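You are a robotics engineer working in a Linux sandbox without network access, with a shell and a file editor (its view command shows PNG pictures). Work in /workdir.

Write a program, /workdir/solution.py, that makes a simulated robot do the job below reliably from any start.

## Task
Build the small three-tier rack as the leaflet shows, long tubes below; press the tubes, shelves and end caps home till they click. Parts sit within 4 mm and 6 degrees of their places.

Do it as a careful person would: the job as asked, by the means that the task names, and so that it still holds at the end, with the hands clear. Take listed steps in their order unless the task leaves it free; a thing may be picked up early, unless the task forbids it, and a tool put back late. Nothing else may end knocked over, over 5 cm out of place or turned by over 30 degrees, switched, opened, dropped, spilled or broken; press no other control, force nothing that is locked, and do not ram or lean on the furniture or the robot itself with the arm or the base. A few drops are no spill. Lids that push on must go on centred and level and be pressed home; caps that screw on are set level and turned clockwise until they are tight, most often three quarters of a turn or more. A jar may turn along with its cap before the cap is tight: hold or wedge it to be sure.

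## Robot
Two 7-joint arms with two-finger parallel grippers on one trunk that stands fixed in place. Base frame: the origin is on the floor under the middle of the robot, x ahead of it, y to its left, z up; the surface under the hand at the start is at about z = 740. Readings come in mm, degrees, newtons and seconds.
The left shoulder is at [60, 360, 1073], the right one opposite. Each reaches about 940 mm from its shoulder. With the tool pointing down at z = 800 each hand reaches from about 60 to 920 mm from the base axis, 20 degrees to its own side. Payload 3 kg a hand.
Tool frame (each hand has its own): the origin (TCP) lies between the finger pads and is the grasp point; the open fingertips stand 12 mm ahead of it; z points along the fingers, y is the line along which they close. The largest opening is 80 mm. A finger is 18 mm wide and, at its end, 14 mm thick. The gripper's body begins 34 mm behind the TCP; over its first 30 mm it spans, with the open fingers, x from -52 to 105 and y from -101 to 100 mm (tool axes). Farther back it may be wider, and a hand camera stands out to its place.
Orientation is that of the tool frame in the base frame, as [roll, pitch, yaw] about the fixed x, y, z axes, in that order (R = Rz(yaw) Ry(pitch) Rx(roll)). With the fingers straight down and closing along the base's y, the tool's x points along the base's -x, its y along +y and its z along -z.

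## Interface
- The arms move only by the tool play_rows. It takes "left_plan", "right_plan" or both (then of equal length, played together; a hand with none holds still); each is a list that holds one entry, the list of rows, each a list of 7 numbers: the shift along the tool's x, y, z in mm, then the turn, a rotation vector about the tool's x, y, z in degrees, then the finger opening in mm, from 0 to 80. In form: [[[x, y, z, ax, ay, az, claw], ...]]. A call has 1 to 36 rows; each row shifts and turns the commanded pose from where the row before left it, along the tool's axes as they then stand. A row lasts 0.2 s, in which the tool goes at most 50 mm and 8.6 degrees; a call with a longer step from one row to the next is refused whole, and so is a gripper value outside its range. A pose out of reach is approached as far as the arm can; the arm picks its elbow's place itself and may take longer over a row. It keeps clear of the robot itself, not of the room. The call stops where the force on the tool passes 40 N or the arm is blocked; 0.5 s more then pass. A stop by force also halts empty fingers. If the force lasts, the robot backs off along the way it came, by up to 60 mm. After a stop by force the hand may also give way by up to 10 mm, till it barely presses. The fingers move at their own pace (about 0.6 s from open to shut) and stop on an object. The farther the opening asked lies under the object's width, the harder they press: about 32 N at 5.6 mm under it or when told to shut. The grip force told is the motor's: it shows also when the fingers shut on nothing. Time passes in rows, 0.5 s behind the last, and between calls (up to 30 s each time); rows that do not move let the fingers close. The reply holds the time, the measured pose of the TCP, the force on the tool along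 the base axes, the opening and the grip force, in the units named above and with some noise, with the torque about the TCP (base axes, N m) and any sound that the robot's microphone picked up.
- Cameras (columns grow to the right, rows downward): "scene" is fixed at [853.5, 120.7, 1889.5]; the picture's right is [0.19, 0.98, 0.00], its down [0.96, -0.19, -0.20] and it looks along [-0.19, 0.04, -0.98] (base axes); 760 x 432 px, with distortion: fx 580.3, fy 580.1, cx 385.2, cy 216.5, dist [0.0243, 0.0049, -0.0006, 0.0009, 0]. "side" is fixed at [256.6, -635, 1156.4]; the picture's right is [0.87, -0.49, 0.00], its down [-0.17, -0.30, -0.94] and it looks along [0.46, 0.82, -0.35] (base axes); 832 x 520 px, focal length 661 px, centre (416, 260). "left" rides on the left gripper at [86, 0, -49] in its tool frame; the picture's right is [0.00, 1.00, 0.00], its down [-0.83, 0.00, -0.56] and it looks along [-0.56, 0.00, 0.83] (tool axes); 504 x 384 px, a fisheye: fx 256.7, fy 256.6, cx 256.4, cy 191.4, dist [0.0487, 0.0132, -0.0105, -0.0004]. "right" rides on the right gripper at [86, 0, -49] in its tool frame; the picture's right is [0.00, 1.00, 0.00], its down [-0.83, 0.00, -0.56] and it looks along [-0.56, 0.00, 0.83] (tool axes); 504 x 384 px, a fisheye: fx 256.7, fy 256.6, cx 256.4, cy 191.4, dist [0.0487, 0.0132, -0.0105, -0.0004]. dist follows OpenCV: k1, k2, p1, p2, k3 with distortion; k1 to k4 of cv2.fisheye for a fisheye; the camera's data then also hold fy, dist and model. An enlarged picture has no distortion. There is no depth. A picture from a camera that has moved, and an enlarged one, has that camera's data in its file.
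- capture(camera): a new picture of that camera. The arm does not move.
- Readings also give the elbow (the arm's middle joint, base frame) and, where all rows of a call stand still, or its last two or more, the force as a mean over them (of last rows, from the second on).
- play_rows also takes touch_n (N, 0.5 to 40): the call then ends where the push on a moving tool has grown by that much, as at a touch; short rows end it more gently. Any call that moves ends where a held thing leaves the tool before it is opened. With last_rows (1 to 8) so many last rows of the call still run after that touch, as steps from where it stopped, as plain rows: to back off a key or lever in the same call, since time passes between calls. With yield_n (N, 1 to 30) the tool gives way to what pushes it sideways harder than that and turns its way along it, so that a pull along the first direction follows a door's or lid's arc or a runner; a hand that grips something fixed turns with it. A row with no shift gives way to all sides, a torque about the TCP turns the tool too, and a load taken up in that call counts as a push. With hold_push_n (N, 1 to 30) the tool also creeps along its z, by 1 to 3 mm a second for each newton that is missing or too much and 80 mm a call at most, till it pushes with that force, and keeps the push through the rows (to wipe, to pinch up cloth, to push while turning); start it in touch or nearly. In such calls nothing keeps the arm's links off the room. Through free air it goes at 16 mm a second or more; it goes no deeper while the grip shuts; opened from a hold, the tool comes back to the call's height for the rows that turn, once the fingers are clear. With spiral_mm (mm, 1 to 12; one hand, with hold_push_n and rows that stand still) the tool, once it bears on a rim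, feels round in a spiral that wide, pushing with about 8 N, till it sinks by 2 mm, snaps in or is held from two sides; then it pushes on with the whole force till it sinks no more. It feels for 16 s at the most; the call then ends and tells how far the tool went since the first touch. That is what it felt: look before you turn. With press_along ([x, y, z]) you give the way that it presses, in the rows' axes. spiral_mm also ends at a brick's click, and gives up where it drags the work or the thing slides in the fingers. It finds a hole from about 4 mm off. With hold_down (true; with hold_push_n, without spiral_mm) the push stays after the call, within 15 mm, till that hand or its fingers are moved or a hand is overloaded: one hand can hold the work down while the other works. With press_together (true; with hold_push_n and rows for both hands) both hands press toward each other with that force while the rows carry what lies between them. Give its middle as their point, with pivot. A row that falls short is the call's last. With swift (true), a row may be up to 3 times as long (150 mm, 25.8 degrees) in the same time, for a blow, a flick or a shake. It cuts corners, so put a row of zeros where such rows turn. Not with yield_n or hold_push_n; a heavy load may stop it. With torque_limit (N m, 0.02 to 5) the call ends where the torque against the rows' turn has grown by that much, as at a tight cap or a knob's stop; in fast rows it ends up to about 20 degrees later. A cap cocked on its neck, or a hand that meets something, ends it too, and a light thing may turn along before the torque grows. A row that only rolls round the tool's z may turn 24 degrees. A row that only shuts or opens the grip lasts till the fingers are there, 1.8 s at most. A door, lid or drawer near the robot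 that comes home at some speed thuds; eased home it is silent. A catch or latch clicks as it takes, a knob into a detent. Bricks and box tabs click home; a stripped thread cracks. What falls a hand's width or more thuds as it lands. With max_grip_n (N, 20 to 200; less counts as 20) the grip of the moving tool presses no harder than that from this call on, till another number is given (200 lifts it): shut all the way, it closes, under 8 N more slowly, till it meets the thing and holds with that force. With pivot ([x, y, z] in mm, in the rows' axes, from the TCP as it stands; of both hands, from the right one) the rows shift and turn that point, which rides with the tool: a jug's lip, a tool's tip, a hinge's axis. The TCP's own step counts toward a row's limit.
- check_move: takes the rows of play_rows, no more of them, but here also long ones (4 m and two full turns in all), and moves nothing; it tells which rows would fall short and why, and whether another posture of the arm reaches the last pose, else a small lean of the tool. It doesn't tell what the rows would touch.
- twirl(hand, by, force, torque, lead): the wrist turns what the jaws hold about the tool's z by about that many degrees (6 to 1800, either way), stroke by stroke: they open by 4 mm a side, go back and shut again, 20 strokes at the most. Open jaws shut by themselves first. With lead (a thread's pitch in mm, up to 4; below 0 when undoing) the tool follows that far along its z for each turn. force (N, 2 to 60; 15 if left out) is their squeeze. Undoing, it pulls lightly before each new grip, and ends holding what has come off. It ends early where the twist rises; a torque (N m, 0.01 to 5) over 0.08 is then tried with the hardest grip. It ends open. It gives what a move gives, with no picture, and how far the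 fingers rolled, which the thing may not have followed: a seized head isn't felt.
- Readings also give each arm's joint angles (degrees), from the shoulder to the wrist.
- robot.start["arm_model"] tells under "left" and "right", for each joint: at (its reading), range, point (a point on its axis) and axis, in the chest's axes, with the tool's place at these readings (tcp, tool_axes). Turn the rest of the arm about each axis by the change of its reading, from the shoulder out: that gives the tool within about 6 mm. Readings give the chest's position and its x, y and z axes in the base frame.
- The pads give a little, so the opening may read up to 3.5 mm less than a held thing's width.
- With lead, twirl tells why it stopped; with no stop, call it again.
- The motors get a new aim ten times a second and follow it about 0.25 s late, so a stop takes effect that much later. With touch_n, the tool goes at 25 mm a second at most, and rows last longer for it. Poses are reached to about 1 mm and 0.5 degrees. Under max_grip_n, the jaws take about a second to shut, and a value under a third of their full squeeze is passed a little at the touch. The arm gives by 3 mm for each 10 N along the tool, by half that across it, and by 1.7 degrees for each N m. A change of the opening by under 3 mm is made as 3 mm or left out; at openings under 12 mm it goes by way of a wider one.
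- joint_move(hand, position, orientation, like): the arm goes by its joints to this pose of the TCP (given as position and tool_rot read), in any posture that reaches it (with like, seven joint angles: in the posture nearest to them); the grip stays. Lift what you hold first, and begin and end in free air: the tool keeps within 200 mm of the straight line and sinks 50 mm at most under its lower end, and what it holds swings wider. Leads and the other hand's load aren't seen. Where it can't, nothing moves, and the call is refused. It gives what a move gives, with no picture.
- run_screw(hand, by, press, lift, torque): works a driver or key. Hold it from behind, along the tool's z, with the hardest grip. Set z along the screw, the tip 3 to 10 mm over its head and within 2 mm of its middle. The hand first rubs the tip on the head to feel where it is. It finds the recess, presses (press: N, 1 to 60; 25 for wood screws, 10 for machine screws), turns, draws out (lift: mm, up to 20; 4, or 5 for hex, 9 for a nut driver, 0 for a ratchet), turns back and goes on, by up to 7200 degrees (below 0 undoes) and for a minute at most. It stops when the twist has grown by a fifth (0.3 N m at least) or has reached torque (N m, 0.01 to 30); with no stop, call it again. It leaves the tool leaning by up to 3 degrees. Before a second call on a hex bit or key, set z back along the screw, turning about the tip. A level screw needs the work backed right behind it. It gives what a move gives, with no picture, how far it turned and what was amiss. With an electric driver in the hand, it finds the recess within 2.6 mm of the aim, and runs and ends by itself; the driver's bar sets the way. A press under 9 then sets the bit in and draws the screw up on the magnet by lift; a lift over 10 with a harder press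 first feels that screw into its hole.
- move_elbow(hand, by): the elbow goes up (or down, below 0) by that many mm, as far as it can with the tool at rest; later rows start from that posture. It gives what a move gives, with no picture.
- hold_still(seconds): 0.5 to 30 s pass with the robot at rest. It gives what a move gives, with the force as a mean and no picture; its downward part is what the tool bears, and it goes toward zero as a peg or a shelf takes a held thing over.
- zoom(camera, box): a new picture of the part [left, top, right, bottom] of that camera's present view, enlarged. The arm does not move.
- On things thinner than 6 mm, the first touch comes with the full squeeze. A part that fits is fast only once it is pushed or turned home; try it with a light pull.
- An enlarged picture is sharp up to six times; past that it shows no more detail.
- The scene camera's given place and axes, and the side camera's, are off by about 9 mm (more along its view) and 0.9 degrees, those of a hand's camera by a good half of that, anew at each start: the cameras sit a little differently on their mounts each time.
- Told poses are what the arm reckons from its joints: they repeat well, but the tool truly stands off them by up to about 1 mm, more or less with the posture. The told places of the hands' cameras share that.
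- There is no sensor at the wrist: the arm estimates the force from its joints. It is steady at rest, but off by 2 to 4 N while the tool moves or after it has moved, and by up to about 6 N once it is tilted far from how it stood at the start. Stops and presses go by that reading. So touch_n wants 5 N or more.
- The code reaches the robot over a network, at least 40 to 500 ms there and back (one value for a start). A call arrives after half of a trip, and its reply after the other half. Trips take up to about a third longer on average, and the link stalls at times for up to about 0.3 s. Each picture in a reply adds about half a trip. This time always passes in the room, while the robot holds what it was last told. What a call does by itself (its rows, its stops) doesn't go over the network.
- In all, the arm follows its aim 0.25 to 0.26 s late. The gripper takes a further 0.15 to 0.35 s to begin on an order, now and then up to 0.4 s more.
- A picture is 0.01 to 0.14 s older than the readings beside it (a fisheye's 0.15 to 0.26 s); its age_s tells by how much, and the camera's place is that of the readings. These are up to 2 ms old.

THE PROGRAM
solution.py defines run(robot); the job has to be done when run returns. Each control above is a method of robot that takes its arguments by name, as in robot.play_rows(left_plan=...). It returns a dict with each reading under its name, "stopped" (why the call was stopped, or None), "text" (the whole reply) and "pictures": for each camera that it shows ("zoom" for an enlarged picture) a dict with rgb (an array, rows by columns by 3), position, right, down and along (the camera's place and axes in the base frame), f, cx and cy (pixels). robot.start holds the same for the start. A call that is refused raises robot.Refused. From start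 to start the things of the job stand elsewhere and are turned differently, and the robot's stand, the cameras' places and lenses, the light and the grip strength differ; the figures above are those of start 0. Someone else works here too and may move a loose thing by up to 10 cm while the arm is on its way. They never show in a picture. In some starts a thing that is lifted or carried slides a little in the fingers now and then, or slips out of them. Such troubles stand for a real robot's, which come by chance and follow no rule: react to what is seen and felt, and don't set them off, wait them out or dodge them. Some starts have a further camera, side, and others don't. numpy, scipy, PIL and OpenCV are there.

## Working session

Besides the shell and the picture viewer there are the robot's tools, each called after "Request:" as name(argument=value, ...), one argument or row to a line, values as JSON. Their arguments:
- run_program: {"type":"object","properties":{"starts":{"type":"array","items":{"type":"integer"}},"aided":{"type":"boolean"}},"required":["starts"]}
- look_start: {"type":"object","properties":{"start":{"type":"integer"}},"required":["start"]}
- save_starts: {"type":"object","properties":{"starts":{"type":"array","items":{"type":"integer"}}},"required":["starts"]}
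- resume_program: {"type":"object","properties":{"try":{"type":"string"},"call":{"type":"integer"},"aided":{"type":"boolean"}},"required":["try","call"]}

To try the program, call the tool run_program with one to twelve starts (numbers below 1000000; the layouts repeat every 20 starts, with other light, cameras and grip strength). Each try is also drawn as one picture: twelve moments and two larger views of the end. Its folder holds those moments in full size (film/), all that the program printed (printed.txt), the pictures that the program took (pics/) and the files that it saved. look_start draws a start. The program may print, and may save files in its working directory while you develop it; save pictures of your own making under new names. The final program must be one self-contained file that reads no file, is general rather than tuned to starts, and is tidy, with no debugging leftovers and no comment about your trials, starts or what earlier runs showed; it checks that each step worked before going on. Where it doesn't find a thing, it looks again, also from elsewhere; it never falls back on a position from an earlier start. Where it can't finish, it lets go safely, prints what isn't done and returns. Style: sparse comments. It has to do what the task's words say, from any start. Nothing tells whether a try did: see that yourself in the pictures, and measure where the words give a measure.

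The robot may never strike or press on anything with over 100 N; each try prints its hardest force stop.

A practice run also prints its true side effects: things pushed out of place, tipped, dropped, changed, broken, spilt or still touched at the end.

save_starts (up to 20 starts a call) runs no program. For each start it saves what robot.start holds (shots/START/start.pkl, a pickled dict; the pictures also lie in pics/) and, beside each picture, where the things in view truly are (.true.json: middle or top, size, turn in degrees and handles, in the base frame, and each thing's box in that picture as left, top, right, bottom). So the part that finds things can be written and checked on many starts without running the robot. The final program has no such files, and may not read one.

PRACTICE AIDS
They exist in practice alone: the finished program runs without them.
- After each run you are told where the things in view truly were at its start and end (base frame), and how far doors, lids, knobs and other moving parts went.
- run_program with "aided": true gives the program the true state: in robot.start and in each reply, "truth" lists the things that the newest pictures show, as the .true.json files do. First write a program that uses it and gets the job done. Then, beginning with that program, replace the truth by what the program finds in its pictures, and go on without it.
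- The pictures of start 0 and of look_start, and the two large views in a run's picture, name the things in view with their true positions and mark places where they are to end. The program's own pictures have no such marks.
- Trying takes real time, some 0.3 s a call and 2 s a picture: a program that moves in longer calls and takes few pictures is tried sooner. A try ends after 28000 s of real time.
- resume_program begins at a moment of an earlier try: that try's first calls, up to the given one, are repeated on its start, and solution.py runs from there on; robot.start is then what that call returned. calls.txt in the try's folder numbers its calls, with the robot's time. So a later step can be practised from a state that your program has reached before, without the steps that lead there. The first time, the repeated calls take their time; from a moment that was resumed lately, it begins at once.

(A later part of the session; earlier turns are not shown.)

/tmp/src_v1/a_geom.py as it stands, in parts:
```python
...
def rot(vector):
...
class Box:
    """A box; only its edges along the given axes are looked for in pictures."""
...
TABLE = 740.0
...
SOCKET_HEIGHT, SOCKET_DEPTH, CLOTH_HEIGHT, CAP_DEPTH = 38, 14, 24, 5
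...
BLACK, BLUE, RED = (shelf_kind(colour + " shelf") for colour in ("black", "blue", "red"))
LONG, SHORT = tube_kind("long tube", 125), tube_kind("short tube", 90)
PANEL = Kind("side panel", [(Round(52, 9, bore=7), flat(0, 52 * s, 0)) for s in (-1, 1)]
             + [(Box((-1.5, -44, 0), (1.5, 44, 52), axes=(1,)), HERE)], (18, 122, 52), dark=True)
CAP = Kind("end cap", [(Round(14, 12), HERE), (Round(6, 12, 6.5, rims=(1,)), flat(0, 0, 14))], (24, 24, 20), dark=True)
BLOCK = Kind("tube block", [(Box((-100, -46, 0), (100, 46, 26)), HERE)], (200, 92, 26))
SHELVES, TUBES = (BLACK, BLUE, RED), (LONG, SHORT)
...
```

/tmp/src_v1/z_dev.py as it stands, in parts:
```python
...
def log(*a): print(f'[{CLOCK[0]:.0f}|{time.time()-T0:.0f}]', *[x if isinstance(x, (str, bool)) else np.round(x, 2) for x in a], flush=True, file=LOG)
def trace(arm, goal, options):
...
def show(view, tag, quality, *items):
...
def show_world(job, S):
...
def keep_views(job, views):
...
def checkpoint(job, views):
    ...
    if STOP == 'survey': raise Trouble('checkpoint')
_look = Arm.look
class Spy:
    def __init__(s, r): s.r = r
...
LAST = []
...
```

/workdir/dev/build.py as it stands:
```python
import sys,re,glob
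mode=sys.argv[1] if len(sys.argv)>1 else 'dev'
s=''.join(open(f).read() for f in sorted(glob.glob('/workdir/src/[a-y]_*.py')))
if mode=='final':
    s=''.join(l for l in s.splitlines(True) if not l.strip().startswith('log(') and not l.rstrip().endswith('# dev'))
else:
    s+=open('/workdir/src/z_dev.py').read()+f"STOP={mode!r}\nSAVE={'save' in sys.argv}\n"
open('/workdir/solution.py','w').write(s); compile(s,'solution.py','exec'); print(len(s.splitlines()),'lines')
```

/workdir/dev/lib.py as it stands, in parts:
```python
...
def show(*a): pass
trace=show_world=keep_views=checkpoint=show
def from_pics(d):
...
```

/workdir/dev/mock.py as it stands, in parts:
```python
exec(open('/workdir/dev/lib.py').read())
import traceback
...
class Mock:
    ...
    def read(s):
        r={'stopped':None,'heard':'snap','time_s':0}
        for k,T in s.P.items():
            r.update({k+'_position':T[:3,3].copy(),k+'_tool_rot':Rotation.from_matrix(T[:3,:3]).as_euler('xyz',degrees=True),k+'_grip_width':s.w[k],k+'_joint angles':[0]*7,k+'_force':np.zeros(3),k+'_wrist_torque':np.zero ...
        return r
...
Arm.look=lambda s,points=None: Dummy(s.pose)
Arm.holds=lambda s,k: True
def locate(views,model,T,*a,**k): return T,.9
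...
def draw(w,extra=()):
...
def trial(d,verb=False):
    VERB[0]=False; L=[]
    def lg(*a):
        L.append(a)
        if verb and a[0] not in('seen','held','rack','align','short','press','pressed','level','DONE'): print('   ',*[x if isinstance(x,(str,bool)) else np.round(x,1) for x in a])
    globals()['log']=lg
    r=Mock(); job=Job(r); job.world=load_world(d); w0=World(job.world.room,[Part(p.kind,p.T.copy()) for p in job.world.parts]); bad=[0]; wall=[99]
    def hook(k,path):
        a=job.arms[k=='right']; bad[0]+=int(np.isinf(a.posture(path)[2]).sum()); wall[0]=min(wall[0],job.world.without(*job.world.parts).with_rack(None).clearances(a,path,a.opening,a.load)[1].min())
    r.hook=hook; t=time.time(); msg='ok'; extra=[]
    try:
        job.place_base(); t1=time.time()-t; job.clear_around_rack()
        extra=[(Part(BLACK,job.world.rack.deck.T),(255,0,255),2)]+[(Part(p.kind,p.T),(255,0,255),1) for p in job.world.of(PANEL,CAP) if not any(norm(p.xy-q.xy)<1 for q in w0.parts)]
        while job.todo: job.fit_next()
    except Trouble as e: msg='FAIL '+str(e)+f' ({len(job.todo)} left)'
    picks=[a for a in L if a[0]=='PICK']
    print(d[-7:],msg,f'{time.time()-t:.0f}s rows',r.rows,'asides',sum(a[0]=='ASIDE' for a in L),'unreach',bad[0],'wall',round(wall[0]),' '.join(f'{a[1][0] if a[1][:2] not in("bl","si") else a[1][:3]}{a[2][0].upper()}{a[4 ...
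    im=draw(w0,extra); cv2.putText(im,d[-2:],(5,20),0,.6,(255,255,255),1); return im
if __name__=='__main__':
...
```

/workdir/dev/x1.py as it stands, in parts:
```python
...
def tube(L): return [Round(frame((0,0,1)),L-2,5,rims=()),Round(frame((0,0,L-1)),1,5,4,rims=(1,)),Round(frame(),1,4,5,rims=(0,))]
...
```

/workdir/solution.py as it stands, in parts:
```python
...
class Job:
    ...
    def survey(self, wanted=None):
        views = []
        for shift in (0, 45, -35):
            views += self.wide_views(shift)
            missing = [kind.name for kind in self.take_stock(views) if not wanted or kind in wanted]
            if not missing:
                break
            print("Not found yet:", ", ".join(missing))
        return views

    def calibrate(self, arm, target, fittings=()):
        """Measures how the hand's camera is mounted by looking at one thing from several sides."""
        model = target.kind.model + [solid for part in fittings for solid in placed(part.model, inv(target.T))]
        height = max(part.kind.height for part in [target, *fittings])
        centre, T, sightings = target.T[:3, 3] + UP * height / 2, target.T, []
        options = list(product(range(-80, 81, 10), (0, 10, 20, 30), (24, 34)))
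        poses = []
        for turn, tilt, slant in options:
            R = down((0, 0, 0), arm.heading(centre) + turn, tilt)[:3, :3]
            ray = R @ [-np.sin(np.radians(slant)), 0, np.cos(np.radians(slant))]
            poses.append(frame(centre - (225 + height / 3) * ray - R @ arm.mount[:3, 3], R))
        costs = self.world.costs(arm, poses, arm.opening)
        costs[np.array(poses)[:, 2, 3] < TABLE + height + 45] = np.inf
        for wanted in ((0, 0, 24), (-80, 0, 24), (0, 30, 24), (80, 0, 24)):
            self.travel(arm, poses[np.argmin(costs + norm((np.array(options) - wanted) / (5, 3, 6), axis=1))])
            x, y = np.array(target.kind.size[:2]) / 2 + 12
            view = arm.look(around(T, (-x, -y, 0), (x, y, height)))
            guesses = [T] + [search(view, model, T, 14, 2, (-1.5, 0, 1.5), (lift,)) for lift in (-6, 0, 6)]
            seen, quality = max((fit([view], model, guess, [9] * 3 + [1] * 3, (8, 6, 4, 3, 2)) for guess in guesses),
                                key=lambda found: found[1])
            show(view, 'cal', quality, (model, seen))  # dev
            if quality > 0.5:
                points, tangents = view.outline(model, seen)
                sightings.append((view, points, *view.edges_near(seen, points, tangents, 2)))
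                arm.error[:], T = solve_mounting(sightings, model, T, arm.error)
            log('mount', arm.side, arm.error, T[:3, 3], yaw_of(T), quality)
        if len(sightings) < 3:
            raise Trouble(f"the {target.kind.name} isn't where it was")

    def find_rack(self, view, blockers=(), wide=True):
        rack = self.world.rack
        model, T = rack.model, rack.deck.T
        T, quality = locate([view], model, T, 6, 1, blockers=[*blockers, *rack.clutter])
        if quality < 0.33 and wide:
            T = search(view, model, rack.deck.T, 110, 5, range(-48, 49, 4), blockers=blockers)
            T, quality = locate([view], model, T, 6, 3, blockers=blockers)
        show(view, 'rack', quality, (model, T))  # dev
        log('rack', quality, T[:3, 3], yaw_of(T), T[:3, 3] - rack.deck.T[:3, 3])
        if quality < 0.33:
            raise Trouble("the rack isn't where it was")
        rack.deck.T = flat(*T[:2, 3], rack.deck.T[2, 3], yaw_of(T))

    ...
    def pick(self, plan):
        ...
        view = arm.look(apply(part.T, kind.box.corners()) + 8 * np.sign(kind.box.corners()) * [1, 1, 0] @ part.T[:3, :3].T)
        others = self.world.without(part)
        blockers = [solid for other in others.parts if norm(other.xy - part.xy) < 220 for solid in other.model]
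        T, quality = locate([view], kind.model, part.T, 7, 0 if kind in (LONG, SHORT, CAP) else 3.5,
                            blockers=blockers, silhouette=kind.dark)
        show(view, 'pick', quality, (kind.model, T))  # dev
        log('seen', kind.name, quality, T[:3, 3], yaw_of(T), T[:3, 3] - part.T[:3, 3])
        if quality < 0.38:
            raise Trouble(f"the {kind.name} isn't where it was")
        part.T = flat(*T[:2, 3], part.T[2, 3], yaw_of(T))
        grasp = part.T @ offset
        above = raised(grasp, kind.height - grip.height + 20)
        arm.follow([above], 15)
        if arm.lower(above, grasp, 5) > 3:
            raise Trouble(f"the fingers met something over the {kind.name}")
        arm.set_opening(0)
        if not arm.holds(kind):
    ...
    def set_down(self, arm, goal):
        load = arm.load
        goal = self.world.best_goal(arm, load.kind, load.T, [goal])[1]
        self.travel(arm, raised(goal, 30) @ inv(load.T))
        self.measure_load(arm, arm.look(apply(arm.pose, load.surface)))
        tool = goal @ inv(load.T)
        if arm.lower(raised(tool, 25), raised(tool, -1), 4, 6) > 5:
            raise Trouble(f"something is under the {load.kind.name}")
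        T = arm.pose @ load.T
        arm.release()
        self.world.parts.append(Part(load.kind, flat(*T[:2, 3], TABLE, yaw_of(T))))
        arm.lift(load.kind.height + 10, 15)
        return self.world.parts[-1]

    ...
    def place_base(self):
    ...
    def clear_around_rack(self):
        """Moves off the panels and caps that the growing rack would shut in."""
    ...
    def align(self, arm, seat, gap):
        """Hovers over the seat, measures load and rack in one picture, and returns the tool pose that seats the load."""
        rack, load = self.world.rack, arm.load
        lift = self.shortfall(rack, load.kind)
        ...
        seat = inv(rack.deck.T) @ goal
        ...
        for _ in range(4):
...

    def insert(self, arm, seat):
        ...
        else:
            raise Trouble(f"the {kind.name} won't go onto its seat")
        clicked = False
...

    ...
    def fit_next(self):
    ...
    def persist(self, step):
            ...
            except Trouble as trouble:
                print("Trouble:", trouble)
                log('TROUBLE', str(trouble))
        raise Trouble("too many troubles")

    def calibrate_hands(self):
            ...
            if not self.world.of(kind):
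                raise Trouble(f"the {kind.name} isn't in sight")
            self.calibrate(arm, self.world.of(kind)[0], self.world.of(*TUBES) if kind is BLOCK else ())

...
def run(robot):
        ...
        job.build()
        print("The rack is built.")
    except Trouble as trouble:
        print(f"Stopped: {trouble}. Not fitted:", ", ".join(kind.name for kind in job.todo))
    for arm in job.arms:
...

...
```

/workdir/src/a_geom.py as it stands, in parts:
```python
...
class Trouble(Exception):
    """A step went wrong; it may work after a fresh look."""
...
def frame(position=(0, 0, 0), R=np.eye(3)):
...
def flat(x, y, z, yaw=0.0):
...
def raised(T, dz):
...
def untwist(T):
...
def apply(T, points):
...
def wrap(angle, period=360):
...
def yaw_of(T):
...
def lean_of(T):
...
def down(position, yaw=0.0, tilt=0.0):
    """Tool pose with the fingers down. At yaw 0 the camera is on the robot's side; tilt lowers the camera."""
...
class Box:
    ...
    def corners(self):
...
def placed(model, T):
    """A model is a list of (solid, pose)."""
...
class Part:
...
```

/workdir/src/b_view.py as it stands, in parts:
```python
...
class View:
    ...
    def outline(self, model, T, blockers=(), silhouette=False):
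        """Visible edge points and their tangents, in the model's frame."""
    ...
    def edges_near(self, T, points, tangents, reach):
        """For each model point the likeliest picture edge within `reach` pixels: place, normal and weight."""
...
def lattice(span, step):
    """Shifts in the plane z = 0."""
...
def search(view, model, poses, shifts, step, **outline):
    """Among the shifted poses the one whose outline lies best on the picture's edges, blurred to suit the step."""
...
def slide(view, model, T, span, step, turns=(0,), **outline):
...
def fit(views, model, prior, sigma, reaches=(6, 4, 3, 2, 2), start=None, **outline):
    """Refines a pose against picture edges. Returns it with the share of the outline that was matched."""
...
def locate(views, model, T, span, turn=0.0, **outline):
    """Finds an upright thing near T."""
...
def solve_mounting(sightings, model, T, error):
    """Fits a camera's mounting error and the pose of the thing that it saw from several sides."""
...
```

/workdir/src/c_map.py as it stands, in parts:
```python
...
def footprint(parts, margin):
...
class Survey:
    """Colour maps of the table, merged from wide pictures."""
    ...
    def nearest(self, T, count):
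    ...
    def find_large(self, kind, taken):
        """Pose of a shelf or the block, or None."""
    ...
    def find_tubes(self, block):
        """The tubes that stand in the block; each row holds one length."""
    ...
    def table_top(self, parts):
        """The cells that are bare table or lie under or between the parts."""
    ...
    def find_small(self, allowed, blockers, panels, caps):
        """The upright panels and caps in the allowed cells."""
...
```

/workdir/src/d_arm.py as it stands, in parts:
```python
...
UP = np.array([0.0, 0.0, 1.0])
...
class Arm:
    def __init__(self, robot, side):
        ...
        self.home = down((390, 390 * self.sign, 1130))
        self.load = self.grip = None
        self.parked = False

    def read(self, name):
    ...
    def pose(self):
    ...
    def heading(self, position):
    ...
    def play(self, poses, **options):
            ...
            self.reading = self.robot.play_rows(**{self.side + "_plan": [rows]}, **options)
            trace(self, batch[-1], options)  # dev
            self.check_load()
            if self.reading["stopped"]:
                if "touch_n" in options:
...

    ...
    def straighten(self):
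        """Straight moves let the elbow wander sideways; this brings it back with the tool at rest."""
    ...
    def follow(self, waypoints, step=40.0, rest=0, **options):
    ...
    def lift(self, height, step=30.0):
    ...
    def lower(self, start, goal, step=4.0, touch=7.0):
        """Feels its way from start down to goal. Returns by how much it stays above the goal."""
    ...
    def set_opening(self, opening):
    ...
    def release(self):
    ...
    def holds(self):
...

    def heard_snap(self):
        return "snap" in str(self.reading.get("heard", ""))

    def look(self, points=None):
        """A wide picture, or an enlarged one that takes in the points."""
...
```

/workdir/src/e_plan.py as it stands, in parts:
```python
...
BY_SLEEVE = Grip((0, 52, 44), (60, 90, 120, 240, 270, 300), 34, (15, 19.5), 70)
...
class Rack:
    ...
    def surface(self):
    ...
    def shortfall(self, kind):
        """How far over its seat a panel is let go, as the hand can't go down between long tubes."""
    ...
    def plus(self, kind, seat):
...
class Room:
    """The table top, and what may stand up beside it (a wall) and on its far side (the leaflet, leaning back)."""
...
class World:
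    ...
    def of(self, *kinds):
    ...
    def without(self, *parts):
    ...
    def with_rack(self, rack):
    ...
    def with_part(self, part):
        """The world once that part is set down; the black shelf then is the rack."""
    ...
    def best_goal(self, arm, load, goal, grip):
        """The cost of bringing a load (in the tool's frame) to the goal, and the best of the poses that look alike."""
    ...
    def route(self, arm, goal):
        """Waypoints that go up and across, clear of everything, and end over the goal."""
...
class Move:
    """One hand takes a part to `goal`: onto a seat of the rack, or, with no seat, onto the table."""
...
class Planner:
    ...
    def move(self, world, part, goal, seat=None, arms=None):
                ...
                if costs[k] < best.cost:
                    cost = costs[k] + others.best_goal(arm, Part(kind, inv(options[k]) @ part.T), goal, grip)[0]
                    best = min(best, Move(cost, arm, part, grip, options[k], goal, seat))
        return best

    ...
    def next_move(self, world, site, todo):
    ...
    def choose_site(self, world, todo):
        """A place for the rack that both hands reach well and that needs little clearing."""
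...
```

View /workdir/v/t.png

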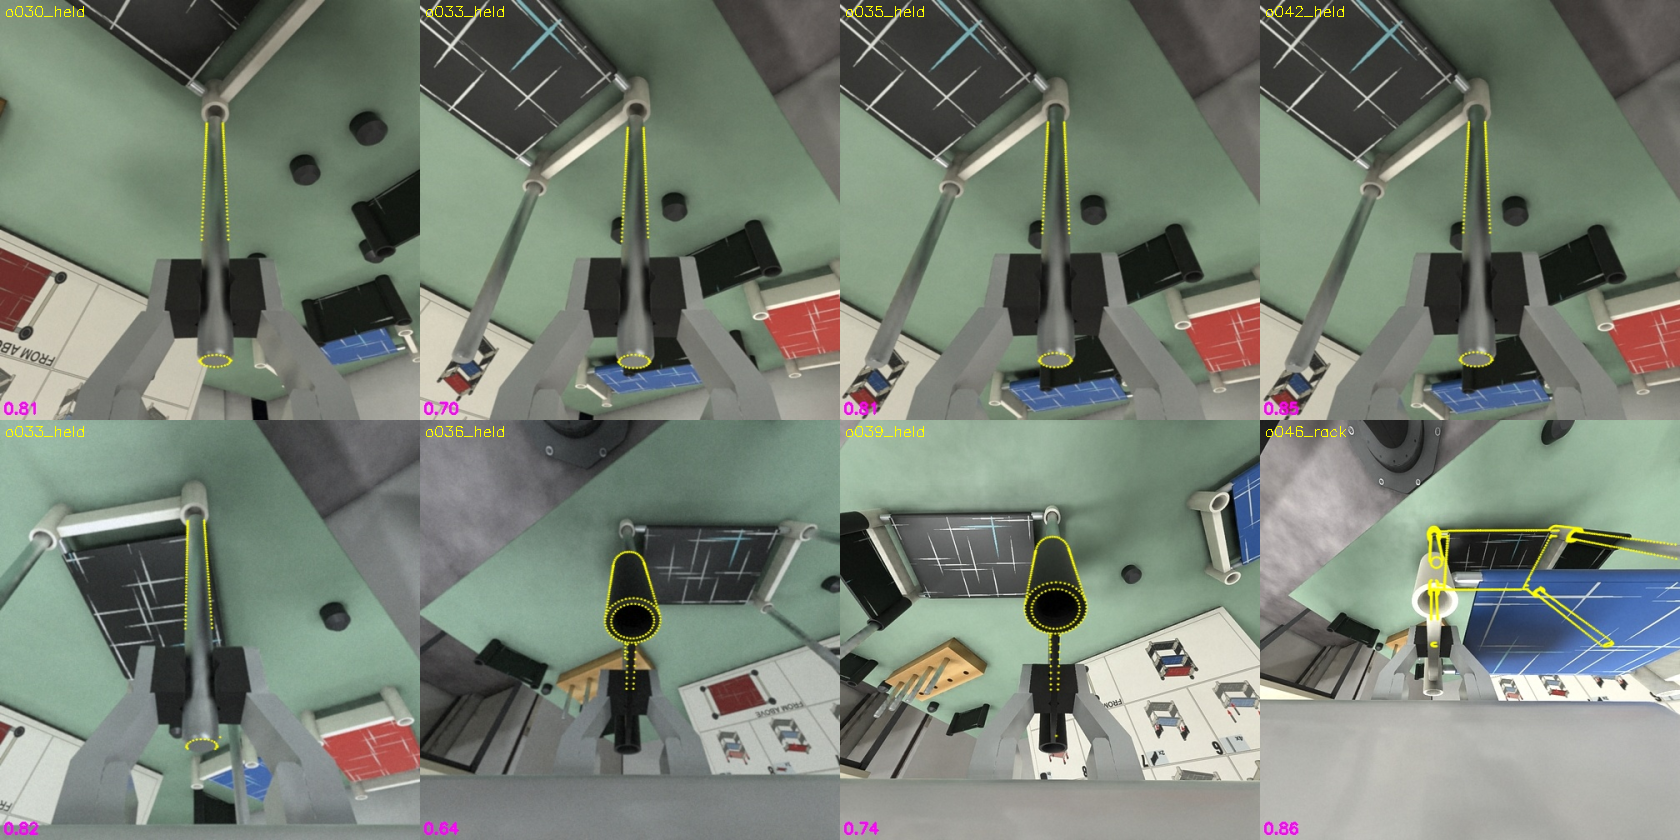

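```bash
cd /workdir && cat > src/f_job.py <<'EOF'


# ---------------------------------------------------------------- the job

LOOKOUTS = [(480, 370, -12), (660, 370, 0), (640, 90, 0), (470, 90, -12)]
LOOKOUT_HEIGHT = 1100
STEPS = [LONG] * 4 + [PANEL] * 2 + [BLUE] + [SHORT] * 4 + [PANEL] * 2 + [RED] + [CAP] * 4
NUDGES = [(0, 0), (0, 0), (2.5, 0), (-2.5, 0), (0, 2), (0, -2)]


def around(T, low, high):
    return apply(T, Box(low, high).corners())


class Job:
    def __init__(self, robot):
        self.arms = [Arm(robot, "left"), Arm(robot, "right")]
        self.planner = Planner(self.arms)
        self.world = self.site = None
        self.todo = list(STEPS)
        self.just_surveyed = False

    # ------------------------------------------------------------ getting about

    def park(self, arm):
        if not arm.parked:
            arm.follow((self.world.route(arm, arm.home) if self.world else []) + [arm.home])
            arm.straighten()
            arm.parked = True

    def travel(self, arm, goal, rest=2):
        for other in self.arms:
            if other is not arm:
                self.park(other)
        arm.follow(self.world.route(arm, goal) if self.world else [goal])
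        arm.straighten()
        arm.follow([goal], rest=rest)

    # ------------------------------------------------------------ looking

    def wide_views(self, shift):
        views = []
        for arm in sorted(self.arms, key=lambda arm: arm.parked):
            for x, y, tilt in LOOKOUTS:
                self.travel(arm, down((x + shift, (y - shift) * arm.sign, LOOKOUT_HEIGHT), 0, tilt))
                views.append(arm.look())
        return views

    def take_stock(self, views):
        """Finds the table and all that is still to be fitted. Returns the kinds that are missing."""
        keep_views(self, views)  # dev
        rack = self.world and self.world.rack
        blockers, standing, parts, missing = [], [], [], []
        if rack:
            self.find_rack(Survey(views).nearest(rack.deck.T, 1)[0], wide=True)
            top = rack.surface[:, 2].max() - TABLE
            blockers = [(Box((-114, -61, 0), (114, 61, top)), raised(rack.deck.T, TABLE - rack.deck.T[2, 3]))]
            standing = [rack.deck]
        survey = Survey(views, blockers)
        for kind in [kind for kind in (RED, BLUE) if kind in self.todo] + [BLOCK] + [BLACK] * (not rack):
            T = survey.find_large(kind, footprint(standing + parts, 40))
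            if T is None:
                missing.append(kind)
            else:
                parts.append(Part(kind, T))
        room = self.world.room if rack else Room(survey.table_top(parts), (-540, 540))
        allowed = (room.edge_distance > 6) & ~footprint(standing + parts, 8)
        for block in [part for part in parts if part.kind is BLOCK]:
            found = sorted(survey.find_tubes(block), key=lambda f: -f[0])
            for kind in TUBES:
                parts += [tube for quality, tube in found if tube.kind is kind and quality > 0.1][:self.todo.count(kind)]
        solids = [solid for part in parts for solid in part.model]
        parts += survey.find_small(allowed, solids, self.todo.count(PANEL), self.todo.count(CAP))
        self.world, self.just_surveyed = World(room, parts, rack), True
        show_world(self, survey)  # dev
        return missing + [kind for kind in (LONG, SHORT, PANEL, CAP) if len(self.world.of(kind)) < self.todo.count(kind)]

    def survey(self, wanted=None):
        views = []
        for shift in (0, 45, -35):
            views += self.wide_views(shift)
            missing = [kind.name for kind in self.take_stock(views) if not wanted or kind in wanted]
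            if not missing:
                break
            print("Not found yet:", ", ".join(missing))
        return views

    def calibrate(self, arm, target, fittings=()):
        """Measures how the hand's camera is mounted by looking at one thing from several sides."""
        model = target.kind.model + [solid for part in fittings for solid in placed(part.model, inv(target.T))]
        height = max(part.kind.height for part in [target, *fittings])
        centre, T, sightings = target.T[:3, 3] + UP * height / 2, target.T, []
        options = list(product(range(-80, 81, 10), (0, 10, 20, 30), (24, 34)))
        poses = []
        for turn, tilt, slant in options:
            R = down((0, 0, 0), arm.heading(centre) + turn, tilt)[:3, :3]
            ray = R @ [-np.sin(np.radians(slant)), 0, np.cos(np.radians(slant))]
            poses.append(frame(centre - (225 + height / 3) * ray - R @ arm.mount[:3, 3], R))
        costs = self.world.costs(arm, poses, arm.opening)
        costs[np.array(poses)[:, 2, 3] < TABLE + height + 45] = np.inf
        for wanted in ((0, 0, 24), (-80, 0, 24), (0, 30, 24), (80, 0, 24)):
            self.travel(arm, poses[np.argmin(costs + norm((np.array(options) - wanted) / (5, 3, 6), axis=1))])
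            x, y = np.array(target.kind.size[:2]) / 2 + 12
            view = arm.look(around(T, (-x, -y, 0), (x, y, height)))
            guesses = [T] + [slide(view, model, raised(T, dz), 14, 2, (-1.5, 0, 1.5)) for dz in (-6, 0, 6)]
            seen, quality = max((fit([view], model, guess, [9] * 3 + [1] * 3, (8, 6, 4, 3, 2)) for guess in guesses),
                                key=lambda found: found[1])
            show(view, 'cal', quality, (model, seen))  # dev
            if quality > 0.5:
                points, tangents = view.outline(model, seen)
                sightings.append((view, points, *view.edges_near(seen, points, tangents, 2)))
                arm.error[:], T = solve_mounting(sightings, model, T, arm.error)
            log('mount', arm.side, arm.error, T[:3, 3], yaw_of(T), quality)
        if len(sightings) < 3:
            raise Trouble(f"the {target.kind.name} isn't where it was")

    def calibrate_hands(self):
        for arm, kind in zip(self.arms, (BLACK, BLOCK)):
            if not self.world.of(kind):
                raise Trouble(f"the {kind.name} isn't in sight")
            self.calibrate(arm, self.world.of(kind)[0], self.world.of(*TUBES) if kind is BLOCK else ())

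    def find_rack(self, view, blockers=(), wide=False):
        rack = self.world.rack
        T, quality = locate([view], rack.model, rack.deck.T, 6, 1, blockers=[*blockers, *rack.clutter])
        if wide:
            guess = slide(view, rack.model, rack.deck.T, 110, 5, range(-48, 49, 4), blockers=blockers)
            clutter = placed(rack.clutter, guess @ inv(rack.deck.T))
            T, quality = max((T, quality), locate([view], rack.model, guess, 6, 3, blockers=[*blockers, *clutter]),
                             key=lambda found: found[1])
        show(view, 'rack', quality, (rack.model, T))  # dev
        log('rack', quality, T[:3, 3], yaw_of(T), T[:3, 3] - rack.deck.T[:3, 3])
        if quality < 0.35:
            raise Trouble("the rack isn't where it was")
        rack.deck.T = flat(*T[:2, 3], rack.deck.T[2, 3], yaw_of(T))

    def find_part(self, arm, part):
        """Measures the part from close by. Unless all was just surveyed, a poor match means that it was moved."""
        kind = part.kind
        view = arm.look(around(part.T, kind.box.lo - (8, 8, 0), kind.box.hi + (8, 8, 0)))
        neighbours = [other for other in self.world.without(part).parts if norm(other.xy - part.xy) < 220]
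        T, quality = locate([view], kind.model, part.T, 7, 0 if kind in ROUND else 3.5, silhouette=kind.dark,
                            blockers=[solid for other in neighbours for solid in other.model])
        show(view, 'pick', quality, (kind.model, T))  # dev
        log('seen', kind.name, quality, T[:3, 3], yaw_of(T), T[:3, 3] - part.T[:3, 3], versus(kind, T))
        if quality < (0.3 if self.just_surveyed else 0.6 if kind in SHELVES else 0.42):
            raise Trouble(f"the {kind.name} isn't where it was")
        part.T = flat(*T[:2, 3], part.T[2, 3], yaw_of(T))

    def measure_load(self, arm, view):
        """Measures how the load sits; it may have slid or swung between the pads since it was taken."""
        kind, tool = arm.load.kind, view.tool
        model, sigma = placed(kind.model, arm.taken), (2, 0.7, 2, 0.7, 2, 0.5)
        T, quality = fit([view], model, tool, sigma, (7, 5, 4, 3, 2, 2))
        swung = [tool @ frame(R=rot([0, angle, 0])) for angle in range(-20, 21, 2)]
        guess = search(view, model, swung, lattice(12, 1.5) @ tool[:3, [0, 2, 1]].T, 1.5)
        slid, better = fit([view], model, guess, sigma, (4, 3, 2, 2))
        log('held', kind.name, quality, untwist(inv(tool) @ T), 'or', better, untwist(inv(tool) @ slid))
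        if better > quality + 0.06:
            T, quality = slid, better
        show(view, 'held', quality, (model, T))  # dev
        if quality < 0.2:
            raise Trouble(f"the {kind.name} sits badly in the fingers")
        arm.load.T = inv(tool) @ T @ arm.taken
        log('   true', versus(kind, tool @ arm.load.T, tool))

    # ------------------------------------------------------------ handling

    def pick(self, move):
        arm, part, grip, name = move.arm, move.part, move.grip, move.part.kind.name
        log('PICK', name, arm.side, part.xy, move.cost, yaw_of(move.grasp), 180 - lean_of(move.grasp), 'SLEEVE' * (grip is BY_SLEEVE), 'ASIDE' * (move.seat is None))
        offset = inv(part.T) @ move.grasp
        arm.opening, arm.grip = grip.opening, grip
        self.travel(arm, raised(move.grasp, grip.hover))
        self.find_part(arm, part)
        self.just_surveyed = False
        grasp = part.T @ offset
        above = raised(grasp, part.kind.height - grip.spot[2] + 20)
        arm.follow([above], 15)
        if arm.lower(above, grasp, 5) > 3:
            raise Trouble(f"the fingers met something over the {name}")
        arm.set_opening(0)
        if not arm.holds():
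            arm.release()
            raise Trouble(f"the fingers missed the {name}")
        arm.taken = inv(arm.pose) @ part.T
        arm.taken[1, 3] -= apply(arm.taken, offset[:3, 3])[1]
        arm.load, self.world = Part(part.kind, arm.taken), self.world.without(part)
        arm.lift(32, 12)

    def set_down(self, arm, goal):
        load = arm.load
        goal = self.world.best_goal(arm, load, goal, arm.grip)[1]
        self.travel(arm, raised(goal, 35) @ inv(load.T))
        self.measure_load(arm, arm.look(apply(arm.pose, load.surface)))
        tool = goal @ inv(load.T)
        arm.follow([raised(tool, 30)], 10)
        if arm.lower(raised(tool, 30), raised(tool, -1), 4, 6) > 5:
            raise Trouble(f"something is under the {load.kind.name}")
        T = arm.pose @ load.T
        arm.release()
        self.world = self.world.with_part(Part(load.kind, flat(*T[:2, 3], goal[2, 3], yaw_of(T))))
        arm.lift(load.kind.height - arm.grip.spot[2] + 35, 15)

    # ------------------------------------------------------------ fitting

    def align(self, arm, seat, gap):
        """Hovers over the seat, measures load and rack in one picture, and returns the tool pose that seats the load."""
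        rack, load, kind = self.world.rack, arm.load, arm.load.kind
        self.travel(arm, raised(rack.deck.T @ seat, gap) @ inv(load.T))
        x, y = np.array(kind.size[:2]) / 2 + 25
        most_lean = 0.8 if kind in SHELVES else 3 if kind is CAP else 1.2
        most_turn = 0.3 if kind in SHELVES else 0.7 if kind is PANEL else np.inf
        for attempt in range(4):
            if attempt:
                arm.follow([raised(rack.deck.T @ seat, gap) @ inv(load.T)], 10, rest=2)
            view = arm.look(around(rack.deck.T @ seat, (-x, -y, 10 - seat[2, 3]), (x, y, gap + kind.height)))
            self.measure_load(arm, view)
            held = arm.pose @ load.T
            self.find_rack(view, placed(kind.model, held))
            off = untwist(inv(rack.deck.T @ seat) @ held)
            log('align', off)
            if norm(off[:2]) < 5 and norm(off[3:5]) < most_lean and abs(off[5]) < most_turn:
                break
        return frame((rack.deck.T @ seat - held)[:3, 3]) @ arm.pose

    def insert(self, arm, seat):
        """Brings the load onto its seat, pushes a tube or cap home, and lets go."""
        rack, kind = self.world.rack, arm.load.kind
        goal = rack.goal(kind, seat)
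        seat = seat @ inv(goal) @ self.world.best_goal(arm, arm.load, goal, arm.grip)[1]
        entry, stop = rack.entry(kind), max(rack.shortfall(kind), 1.5)
        gap = entry + (0.3 * kind.height if kind in TUBES else 25 if kind is CAP else 9)
        for nudge in NUDGES:
            tool = self.align(arm, seat, gap)
            tool[:2, 3] += tool[:2, :2] @ nudge
            arm.follow([raised(tool, entry + 4)], 8)
            short = arm.lower(raised(tool, entry + 4), raised(tool, stop), 3)
            log('short', short, arm.read('force'), arm.read('wrist_torque'))
            if short < (2.5 if kind is CAP else 6) and (kind not in SHELVES or self.lies_level(arm, seat)):
                break
            arm.follow([raised(tool, gap)], 8)
        else:
            raise Trouble(f"the {kind.name} won't go onto its seat")
        if kind in ROUND and not arm.clicked:
            arm.follow([raised(arm.pose, -13)], 1.5, touch_n=13 if kind is CAP else 19)
            log('press', arm.clicked, arm.pose[2, 3] - tool[2, 3], arm.read('force'))
        arm.release()
        arm.follow([raised(tool, entry * (kind is PANEL) + 45)], 15, rest=2 * (kind is PANEL))

    def lies_level(self, arm, seat):
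        self.measure_load(arm, arm.look(apply(arm.pose, arm.load.surface)))
        held = arm.pose @ arm.load.T
        log('level', lean_of(held), held[2, 3] - (self.world.rack.deck.T @ seat)[2, 3])
        return lean_of(held) < 2 and held[2, 3] - (self.world.rack.deck.T @ seat)[2, 3] < 5.5

    def panel_is_down(self, arm, seat):
        rack = self.world.rack
        T = rack.deck.T @ seat
        view = arm.look(around(T, (-20, -70, -15), (20, 70, rack.entry(PANEL))))
        blockers = placed(rack.model, rack.deck.T)
        found = [fit([view], PANEL.model, raised(T, dz), (1, 1, 2, 0.1, 0.1, 0.3), (3, 2, 2), blockers=blockers)
                 for dz in range(0, int(rack.shortfall(PANEL)) + 9, 4)]
        seen, quality = max(found, key=lambda f: f[1])
        show(view, 'down', quality, (PANEL.model, seen))  # dev
        log('down', np.array([f[1] for f in found]), seen[2, 3] - T[2, 3], versus(PANEL, seen))
        return True

    def press(self, kind, seat):
        """Presses a resting part home with shut fingertips. Returns whether it clicked."""
        top = self.world.rack.deck.T @ seat @ flat(0, 0, CLOTH_HEIGHT if kind in SHELVES else kind.height)
        poses = np.array([down(top[:3, 3] + 12 * UP, yaw) for yaw in range(0, 360, 10)])
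        options = [(self.world.costs(arm, poses, 0, 45) + arm.parked, arm) for arm in self.arms]
        costs, arm = min(options, key=lambda option: option[0].min())
        tool = poses[costs.argmin()]
        arm.opening, arm.clicked = 0, False
        self.travel(arm, raised(tool, 45), rest=0)
        for force in (28, 35):
            arm.follow([raised(tool, 14)], 15)
            arm.lower(raised(tool, 14), raised(tool, -16), 2, force)
            log('pressed', arm.clicked, arm.pose[2, 3] - tool[2, 3], arm.read('force'))
            if arm.clicked:
                break
        arm.follow([raised(tool, 45)], 15)
        return arm.clicked

    def fit_part(self, arm, seat):
        kind, arm.clicked = arm.load.kind, False
        self.insert(arm, seat)
        if kind is PANEL:
            self.panel_is_down(arm, seat)
        elif not arm.clicked and not self.press(kind, seat):
            print(f"The {kind.name} is on its seat, but no click was heard.")
        self.world = self.world.with_rack(self.world.rack.plus(kind, seat))
        self.todo.pop(0)
        log('DONE', kind.name, len(self.todo))

    # ------------------------------------------------------------ the whole

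    def deliver(self, move, origin):
        """Places what the hand has taken, or else puts it back."""
        arm = move.arm
        for attempt in range(3):
            try:
                if attempt:
                    arm.lift(min(70, 1150 - arm.pose[2, 3]), 15)
                if attempt and move.seat is not None:
                    arm.follow([arm.pose], rest=2)
                    self.find_rack(arm.look(), placed(arm.load.kind.model, arm.pose @ arm.load.T), wide=True)
                return self.set_down(arm, move.goal) if move.seat is None else self.fit_part(arm, move.seat)
            except Trouble as trouble:
                if not arm.load:
                    raise
                print("Trouble:", trouble)
                log('TROUBLE', str(trouble))
        self.set_down(arm, origin)
        raise Trouble(f"the {move.part.kind.name} had to be put back")

    def step(self):
        wanted = self.todo[0] if self.world.rack else BLACK
        if not self.world.of(wanted):
            raise Trouble(f"no {wanted.name} in sight")
        if not self.world.rack and (self.site is None or self.just_surveyed):
            self.site = self.planner.choose_site(self.world, self.todo)
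        move = self.planner.next_move(self.world, self.site, self.todo)
        if not move:
            raise Trouble(f"no way to place the {wanted.name}")
        self.pick(move)
        self.deliver(move, move.part.T)

    def persist(self, step):
        for attempt in range(4):
            try:
                if attempt:
                    for arm in self.arms:
                        if not arm.parked:
                            arm.lift(40, 12)
                    self.survey()
                return step()
            except Trouble as trouble:
                print("Trouble:", trouble)
                log('TROUBLE', str(trouble))
        raise Trouble("too many troubles")

    def build(self):
        views = self.survey(wanted=(BLACK, BLOCK))
        self.persist(self.calibrate_hands)
        if self.take_stock(views):
            self.survey()
        checkpoint(self, views)  # dev
        for _ in range(45):
            self.persist(self.step)
            if not self.todo:
                return
        raise Trouble("too many moves")


def run(robot):
    job = Job(robot)
    try:
        job.build()
        print("The rack is built.")
    except Trouble as trouble:
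        print(f"Stopped: {trouble}. Not fitted:", ", ".join(kind.name for kind in job.todo))
    for arm in job.arms:
        job.park(arm)
EOF
python3 - <<'EOF'
import re
p='/workdir/src/d_arm.py'; s=open(p).read()
s=s.replace("""        self.load = self.grip = None
        self.parked = False
""","""        self.load = self.taken = self.grip = None
        self.parked = self.clicked = False
""")
s=s.replace("""            trace(self, batch[-1], options)  # dev
""","""            trace(self, batch[-1], options)  # dev
            self.clicked |= "snap" in str(self.reading.get("heard", ""))
""")
s=s.replace("""    def heard_snap(self):
        return "snap" in str(self.reading.get("heard", ""))

""","")
open(p,'w').write(s)
p='/workdir/src/e_plan.py'; s=open(p).read()
s=s.replace("""                    cost = costs[k] + others.best_goal(arm, Part(kind, inv(options[k]) @ part.T), goal, grip)[0]
                    best = min(best, Move(cost, arm, part, grip, options[k], goal, seat))
""","""                    cost, turned = others.best_goal(arm, Part(kind, inv(options[k]) @ part.T), goal, grip)
                    best = min(best, Move(costs[k] + cost, arm, part, grip, options[k], turned,
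                                          None if seat is None else seat @ inv(goal) @ turned))
""")
open(p,'w').write(s)
EOF
python3 -c "
import json
t=json.load(open('/workdir/shots/0/pics/000_scene.true.json'))
print(json.dumps(t)[:1500])"; ls runs/027_start56/pics | head -20
```

```text
{"time_s": 0.0, "things": [{"name": "black rack shelf", "centre": [721.0, 151.0, 759.0], "size": [228.0, 122.0, 38.0], "yaw": -2.0, "tilt": 0, "foot_top_z": [740.0, 778.0], "box": [346, 198, 427, 322]}, {"name": "stiff side panel", "centre": [493.0, -151.0, 766.0], "size": [18.0, 122.0, 52.0], "yaw": -4.0, "tilt": 0, "foot_top_z": [740.0, 792.0], "box": [181, 167, 249, 189]}, {"name": "stiff side panel", "centre": [591.0, -214.0, 766.0], "size": [18.0, 122.0, 52.0], "yaw": -118.0, "tilt": 0, "foot_top_z": [740.0, 792.0], "box": [173, 199, 210, 263]}, {"name": "stiff side panel", "centre": [682.0, -13.0, 766.0], "size": [18.0, 122.0, 52.0], "yaw": -25.0, "tilt": 0, "foot_top_z": [740.0, 792.0], "box": [267, 244, 331, 268]}, {"name": "stiff side panel", "centre": [645.0, -143.0, 766.0], "size": [18.0, 122.0, 52.0], "yaw": 96.0, "tilt": 0, "foot_top_z": [740.0, 792.0], "box": [217, 219, 245, 282]}, {"name": "long rack tube", "centre": [832.0, 13.0, 807.0], "size": [10.0, 10.0, 125.0], "yaw": -85.0, "tilt": 0, "foot_top_z": [745.0, 870.0], "box": [318, 326, 329, 333]}, {"name": "long rack tube", "centre": [836.0, -34.0, 807.0], "size": [10.0, 10.0, 125.0], "yaw": -85.0, "tilt": 0, "foot_top_z": [745.0, 870.0], "box": [291, 334, 305, 340]}, {"name": "long rack tube", "centre": [840.0, -82.0, 807.0], "size": [10.0, 10.0, 125.0], "yaw": -85.0, "tilt": 0, "foot_top_z": [745.0, 870.0], "box": [265, 342, 281, 348]}, {"name": "long rack tube", "centre": [844.0, -130.0, 807.0], "size": [
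000_left.json
000_left.png
000_right.json
000_right.png
000_scene.json
000_scene.png
000_side.json
000_side.png
005_left.json
005_left.png
008_left.json
008_left.png
012_left.json
012_left.png
015_left.json
015_left.png
020_right.json
020_right.png
024_right.json
024_right.png
```

```bash
cd /workdir && python3 - <<'EOF'
p='/workdir/src/z_dev.py'; s=open(p).read()
s=s.replace("_look = Arm.look\n","""def versus(kind, T, tool=None):
    c = apply(T, [0, 0, kind.height / 2]); ts = [t for t in LAST if all(w in t['name'] for w in kind.name.split())]
    if not ts: return '-'
    t = min(ts, key=lambda t: norm(t['centre'] - c)); d = t['centre'] - c
    if norm(d) > 120: return '-'
    if tool is not None: d = d @ tool[:3, :3]
    return f"T{np.round(d, 1)} tilt {t['tilt']}/{lean_of(T):.1f} dyaw {wrap(t['yaw'] - yaw_of(T), 180):.0f}"
""")
open(p,'w').write(s)
p='/workdir/dev/lib.py'; s=open(p).read()
s=s.replace("trace=show_world=","versus=lambda *a: ''\ntrace=show_world=")
open(p,'w').write(s)
p='/workdir/dev/mock.py'; s=open(p).read()
s=s.replace("Arm.holds=lambda s,k: True","Arm.holds=lambda s: True\nJob.measure_load=lambda *a: None\nJob.panel_is_down=lambda *a: True")
s=s.replace("""        job.place_base(); t1=time.time()-t; job.clear_around_rack()
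        extra=[(Part(BLACK,job.world.rack.deck.T),(255,0,255),2)]+[(Part(p.kind,p.T),(255,0,255),1) for p in job.world.of(PANEL,CAP) if not any(norm(p.xy-q.xy)<1 for q in w0.parts)]
        while job.todo: job.fit_next()
""","""        for n in range(45):
            job.step()
            if n==0: t1=time.time()-t
            if job.world.rack and not extra: extra=[(Part(BLACK,job.world.rack.deck.T),(255,0,255),2)]
            extra2+=[(Part(p.kind,p.T),(255,0,255),1) for p in job.world.of(PANEL,CAP) if not any(norm(p.xy-q.xy)<1 for q in w0.parts)]
            if not job.todo: break
        else: msg='FAIL moves'
""").replace("extra=[]\n","extra=[]; extra2=[]; t1=0\n").replace("draw(w0,extra)","draw(w0,extra+extra2)")
s=s.replace("""sum(a[0]=='ASIDE' for a in L)""","""sum(a[-1]=='ASIDE' for a in picks)-1""").replace("f'{time.time()-t:.0f}s rows'","f'{t1:.0f}/{time.time()-t:.0f}s rows'")
s=s.replace("""{a[2][0].upper()}{a[4]:.0f}'""","""{a[2][0].upper()}{"~"*(a[-1]=="ASIDE")}{"S"*(a[-2]=="SLEEVE")}{a[4]:.0f}'""")
open(p,'w').write(s)
EOF
OMP_NUM_THREADS=1 timeout 560 python3 dev/mock.py 56 2>&1 | tail -40
```

```text
    site [508.  38.] 60.0 7.3 0 87.5
    site [490.   2.] 45.0 8.6 0 75.4
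    site [508.  38.] 30.0 7.9 0 76.1
    PICK side panel right [512.3 -69.7] 2.8 31.7 0.0  ASIDE
    PICK side panel left [530.3  69.7] 2.8 -30.2 0.0  ASIDE
    PICK end cap left [470.9  -1. ] 4.7 -40.0 0.0  ASIDE
    PICK black shelf left [665.3 102.1] 0.0 -0.5 0.0  ASIDE
    PICK long tube right [ 668.1 -134.5] 0.2 50.5 0.0  
    PICK long tube right [ 668.5 -182.5] 1.0 50.5 0.0  
    PICK long tube right [ 669.  -230.5] 0.1 50.5 0.0  
    PICK long tube right [ 669.4 -278.5] 0.0 10.5 0.0  
    PICK side panel right [ 472. -250.] 3.4 15.0 0.0  
    PICK side panel right [ 814.3 -278.3] 4.1 86.7 0.0  
    PICK blue shelf left [633.6 423.6] 0.5 5.2 0.0  
    PICK short tube right [ 620.1 -134.9] 0.2 50.5 0.0  
    PICK short tube right [ 620.5 -182.9] 1.0 50.5 0.0  
    PICK short tube right [ 621.  -230.9] 0.1 50.5 0.0  
    PICK short tube right [ 621.4 -278.9] 0.0 10.5 0.0  
    PICK side panel right [ 509.9 -328.3] 2.0 16.6 0.0  
    PICK side panel left [778. 488.] 2.5 90.0 0.0  
    PICK red shelf left [461.6 428.8] 0.5 -8.5 0.0  
    PICK end cap left [544. 254.] 0.5 -10.0 0.0  
    PICK end cap left [385.  161.2] 0.7 -30.0 0.0  
    PICK end cap left [476.  220.1] 1.8 -20.0 0.0  
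    PICK end cap left [406.8 111.6] 2.2 -40.0 0.0  
start56 ok 20/25s rows 1462 asides 3 unreach 0 wall 39 sidR~3 sidL~3 eL~5 blaL~0 lR0 lR1 lR0 lR0 sidR3 sidR4 bluL1 sR0 sR1 sR0 sR0 sidR2 sidL3 rL1 eL0 eL1 eL2 eL2
```

```bash
cd /workdir && OMP_NUM_THREADS=1 timeout 570 python3 dev/mock.py 2>&1 | sort | tail -40
```

```text
start40 ok 19/24s rows 1508 asides 3 unreach 0 wall 8 eL~1 blaL~2 sidL~S5 eL~2 lL4/30 lR6/15 lR4/20 lR4/25 sidR3 sidR5 bluL1 sL2/15 sR3 sR2/8 sR2/8 sidL1 sidR2 rL0 eL0 eL0 eL1 eL1
start41 ok 41/48s rows 1672 asides 5 unreach 0 wall 43 sidR~4 eR~3 eL~4 eL~4 blaL~0 eL~4 lR3/8 lR4/15 lR4/20 lR4/25 sidR4 sidR7 bluL3 sR2/8 sR2 sR1/8 sR4/15 sidR2 sidR3 rL0 eR1 eL1 eL1 eL1
start42 ok 14/19s rows 1517 asides 3 unreach 0 wall 34 sidL~4 eR~3 blaL~0 lL0 lR1 lR0 lR0 sidR5 sidL5 bluL0 sL0 sL0 sR0 sR0 sidL2 sidR3 rL0 eR0 eL0 eL~4/8 eL0 eL1
start43 ok 19/26s rows 1638 asides 5 unreach 0 wall 40 sidL~1 sidR~3 eL~4 eL~3 blaL~2 sidR~4 lR2/8 lR4/8 lR3/15 lR3/20 sidR3 sidL3 bluL1 sR1 sR2 sR1 sR4/15 sidL1 sidR2 rL1 eL0 eL1 eL1 eL1
start44 ok 12/16s rows 1499 asides 3 unreach 0 wall 48 sidL~2 sidR~4 blaL~0 eL~2 lL0 lL0 lR0 lR0 sidR3 sidL3 bluL4 sL0 sR0 sR0 sL1/8 sidL2 sidR2 rL1 eL1 eL0 eL1 eL2
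start45 ok 16/22s rows 1563 asides 4 unreach 0 wall 14 sidL~4 eL~3 blaR~0 sidR~S9 eR~8 lR1 lR2 lR0 lR0 sidR3 sidL3 bluL3 sR1 sR2 sR0 sR0 sidL1 sidR2 rL0 eL0 eR1 eL1 eL1
start46 ok 16/23s rows 1701 asides 5 unreach 0 wall 31 sidL~3 sidL~3 blaL~2 sidL~S4 sidR~1 eL~5 lR2 lL3/15 lR2/8 lR2/15 sidL3 sidR3 bluL4 sR0 sR0 sL0 sL1/8 sidL1 sidL2 rL0 eL0 eL1 eL1 eL1
start47 ok 15/19s rows 1610 asides 4 unreach 0 wall 41 sidR~3 eL~2 blaL~0 sidR~S8 eL~2 lR0 lR2 lR0 lR0 sidR3 sidR4 bluL1 sR0 sL1 sR0 sR0 sidR2 sidR3 rL4/8 eL0 eL1 eR1 eL1
start48 ok 19/24s rows 1543 asides 4 unreach 0 wall 48 eL~6/8 eL~2 eL~3 blaL~0 sidL~S5 lR4/15 lR4/15 lR4/15 lR2/20 sidR3 sidR6 bluL1 sR1 sR1 sR1 sR3/8 sidL2 sidR2 rL1 eL0 eL1 eL1 eL2
start49 ok 13/18s rows 1586 asides 4 unreach 0 wall -7 sidL~2 eL~1 blaL~0 sidL~3 lR1 lR3/8 lR2/15 lR4/25 sidR3 sidL3 bluL1 sR1 sR2 sR1/8 sL5/15 sidL2 sidR2 rL0 eL0 eL~5/8 eL0 eL1 eL1
start50 ok 20/27s rows 1649 asides 6 unreach 0 wall 3 sidR~3 sidL~3 sidR~5 sidL~3 eL~4 blaL~1 eL~12/8 lR0 lR0 lR0 lR1/8 sidR3 sidL3 bluL2 sR0 sR0 sR0 sR1/8 sidR2 sidL2 rL2 eL1 eL1 eL1 eL2
start51 ok 18/24s rows 1591 asides 3 unreach 0 wall -3 eR~2 eL~4 blaL~0 lL0 lR0 lL1 lR0 sidL7 sidL~S12 sidR4 bluL0 sL1 sR0 sR2 sR0 sidL2 sidR2 rL0 eL1 eL1 eR1 eL5
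start52 ok 10/14s rows 1510 asides 3 unreach 0 wall 48 sidR~6 sidL~7 blaL~0 sidL~S5 lL0 lL0 lR0 lR1/8 sidL3 sidR4 bluL1 sR0 sR1 sL0 sL0 sidL2 sidR4 rL1 eL1 eL1 eL1 eL2
start53 ok 24/31s rows 1673 asides 5 unreach 0 wall 40 sidL~S5 sidR~5 sidL~2 eR~2 blaR~1 eL~2 lR0 lR0 lR0 lR0 sidL3 sidR4 bluL2 sR0 sR1 sR1 sR2/15 sidR1 sidL2 rL2 eR0 eL1 eL1 eL2
start54 ok 16/21s rows 1632 asides 5 unreach 0 wall 27 sidL~S4 sidR~3 sidR~3 blaL~0 eL~1 eL~7/8 lR0 lR0 lL1 lL1/8 sidL3 sidR3 bluL1 sR0 sR1 sL1 sL2/8 sidR2 sidL2 rL1 eL1 eL0 eL1 eL2
start55 ok 17/23s rows 1611 asides 5 unreach 0 wall 39 sidR~1 sidL~3 sidL~2 blaL~0 eL~2 eR~2 lR0 lR2 lR0 lR0 sidR3 sidL3 bluL3 sR0 sR2 sR0 sR0 sidL2 sidL4 rL1 eL1 eR1 eL1 eL2
start56 ok 19/25s rows 1462 asides 3 unreach 0 wall 39 sidR~3 sidL~3 eL~5 blaL~0 lR0 lR1 lR0 lR0 sidR3 sidR4 bluL1 sR0 sR1 sR0 sR0 sidR2 sidL3 rL1 eL0 eL1 eL2 eL2
start57 ok 16/21s rows 1494 asides 3 unreach 0 wall 25 sidL~3 eL~2 eL~4 blaL~0 lR1 lR0 lR0 lR0 sidR3 sidR4 bluL1 sL1 sR0 sR0 sR0 sidL1 sidR2 rL0 eL0 eL1 eL1 eL1
start58 ok 16/22s rows 1638 asides 5 unreach 0 wall 48 sidR~2 sidL~4 sidR~5 eL~4 blaL~0 eL~3 lR2 lR2 lR2 lR1/8 sidR3 sidR3 bluL1 sR1 sR1 sR0 sR1/8 sidL2 sidR2 rL1 eL0 eL0 eL1 eL1
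start59 ok 20/28s rows 1648 asides 5 unreach 0 wall 48 sidR~3 sidL~3 eL~3 blaL~1 eR~7 eL~3 lR1 lR2 lR2/8 lR2/20 sidR3 sidL3 bluL1 sR0 sR1 sR0 sR2/8 sidR2 sidL3 rL1 eL0 eR1 eL1 eL1
```

```bash
cd /workdir && python3 dev/build.py dev save && df -h /workdir | tail -1
```

```text
1606 lines
/dev/vda        252G  3.1G   79G   4% /
```

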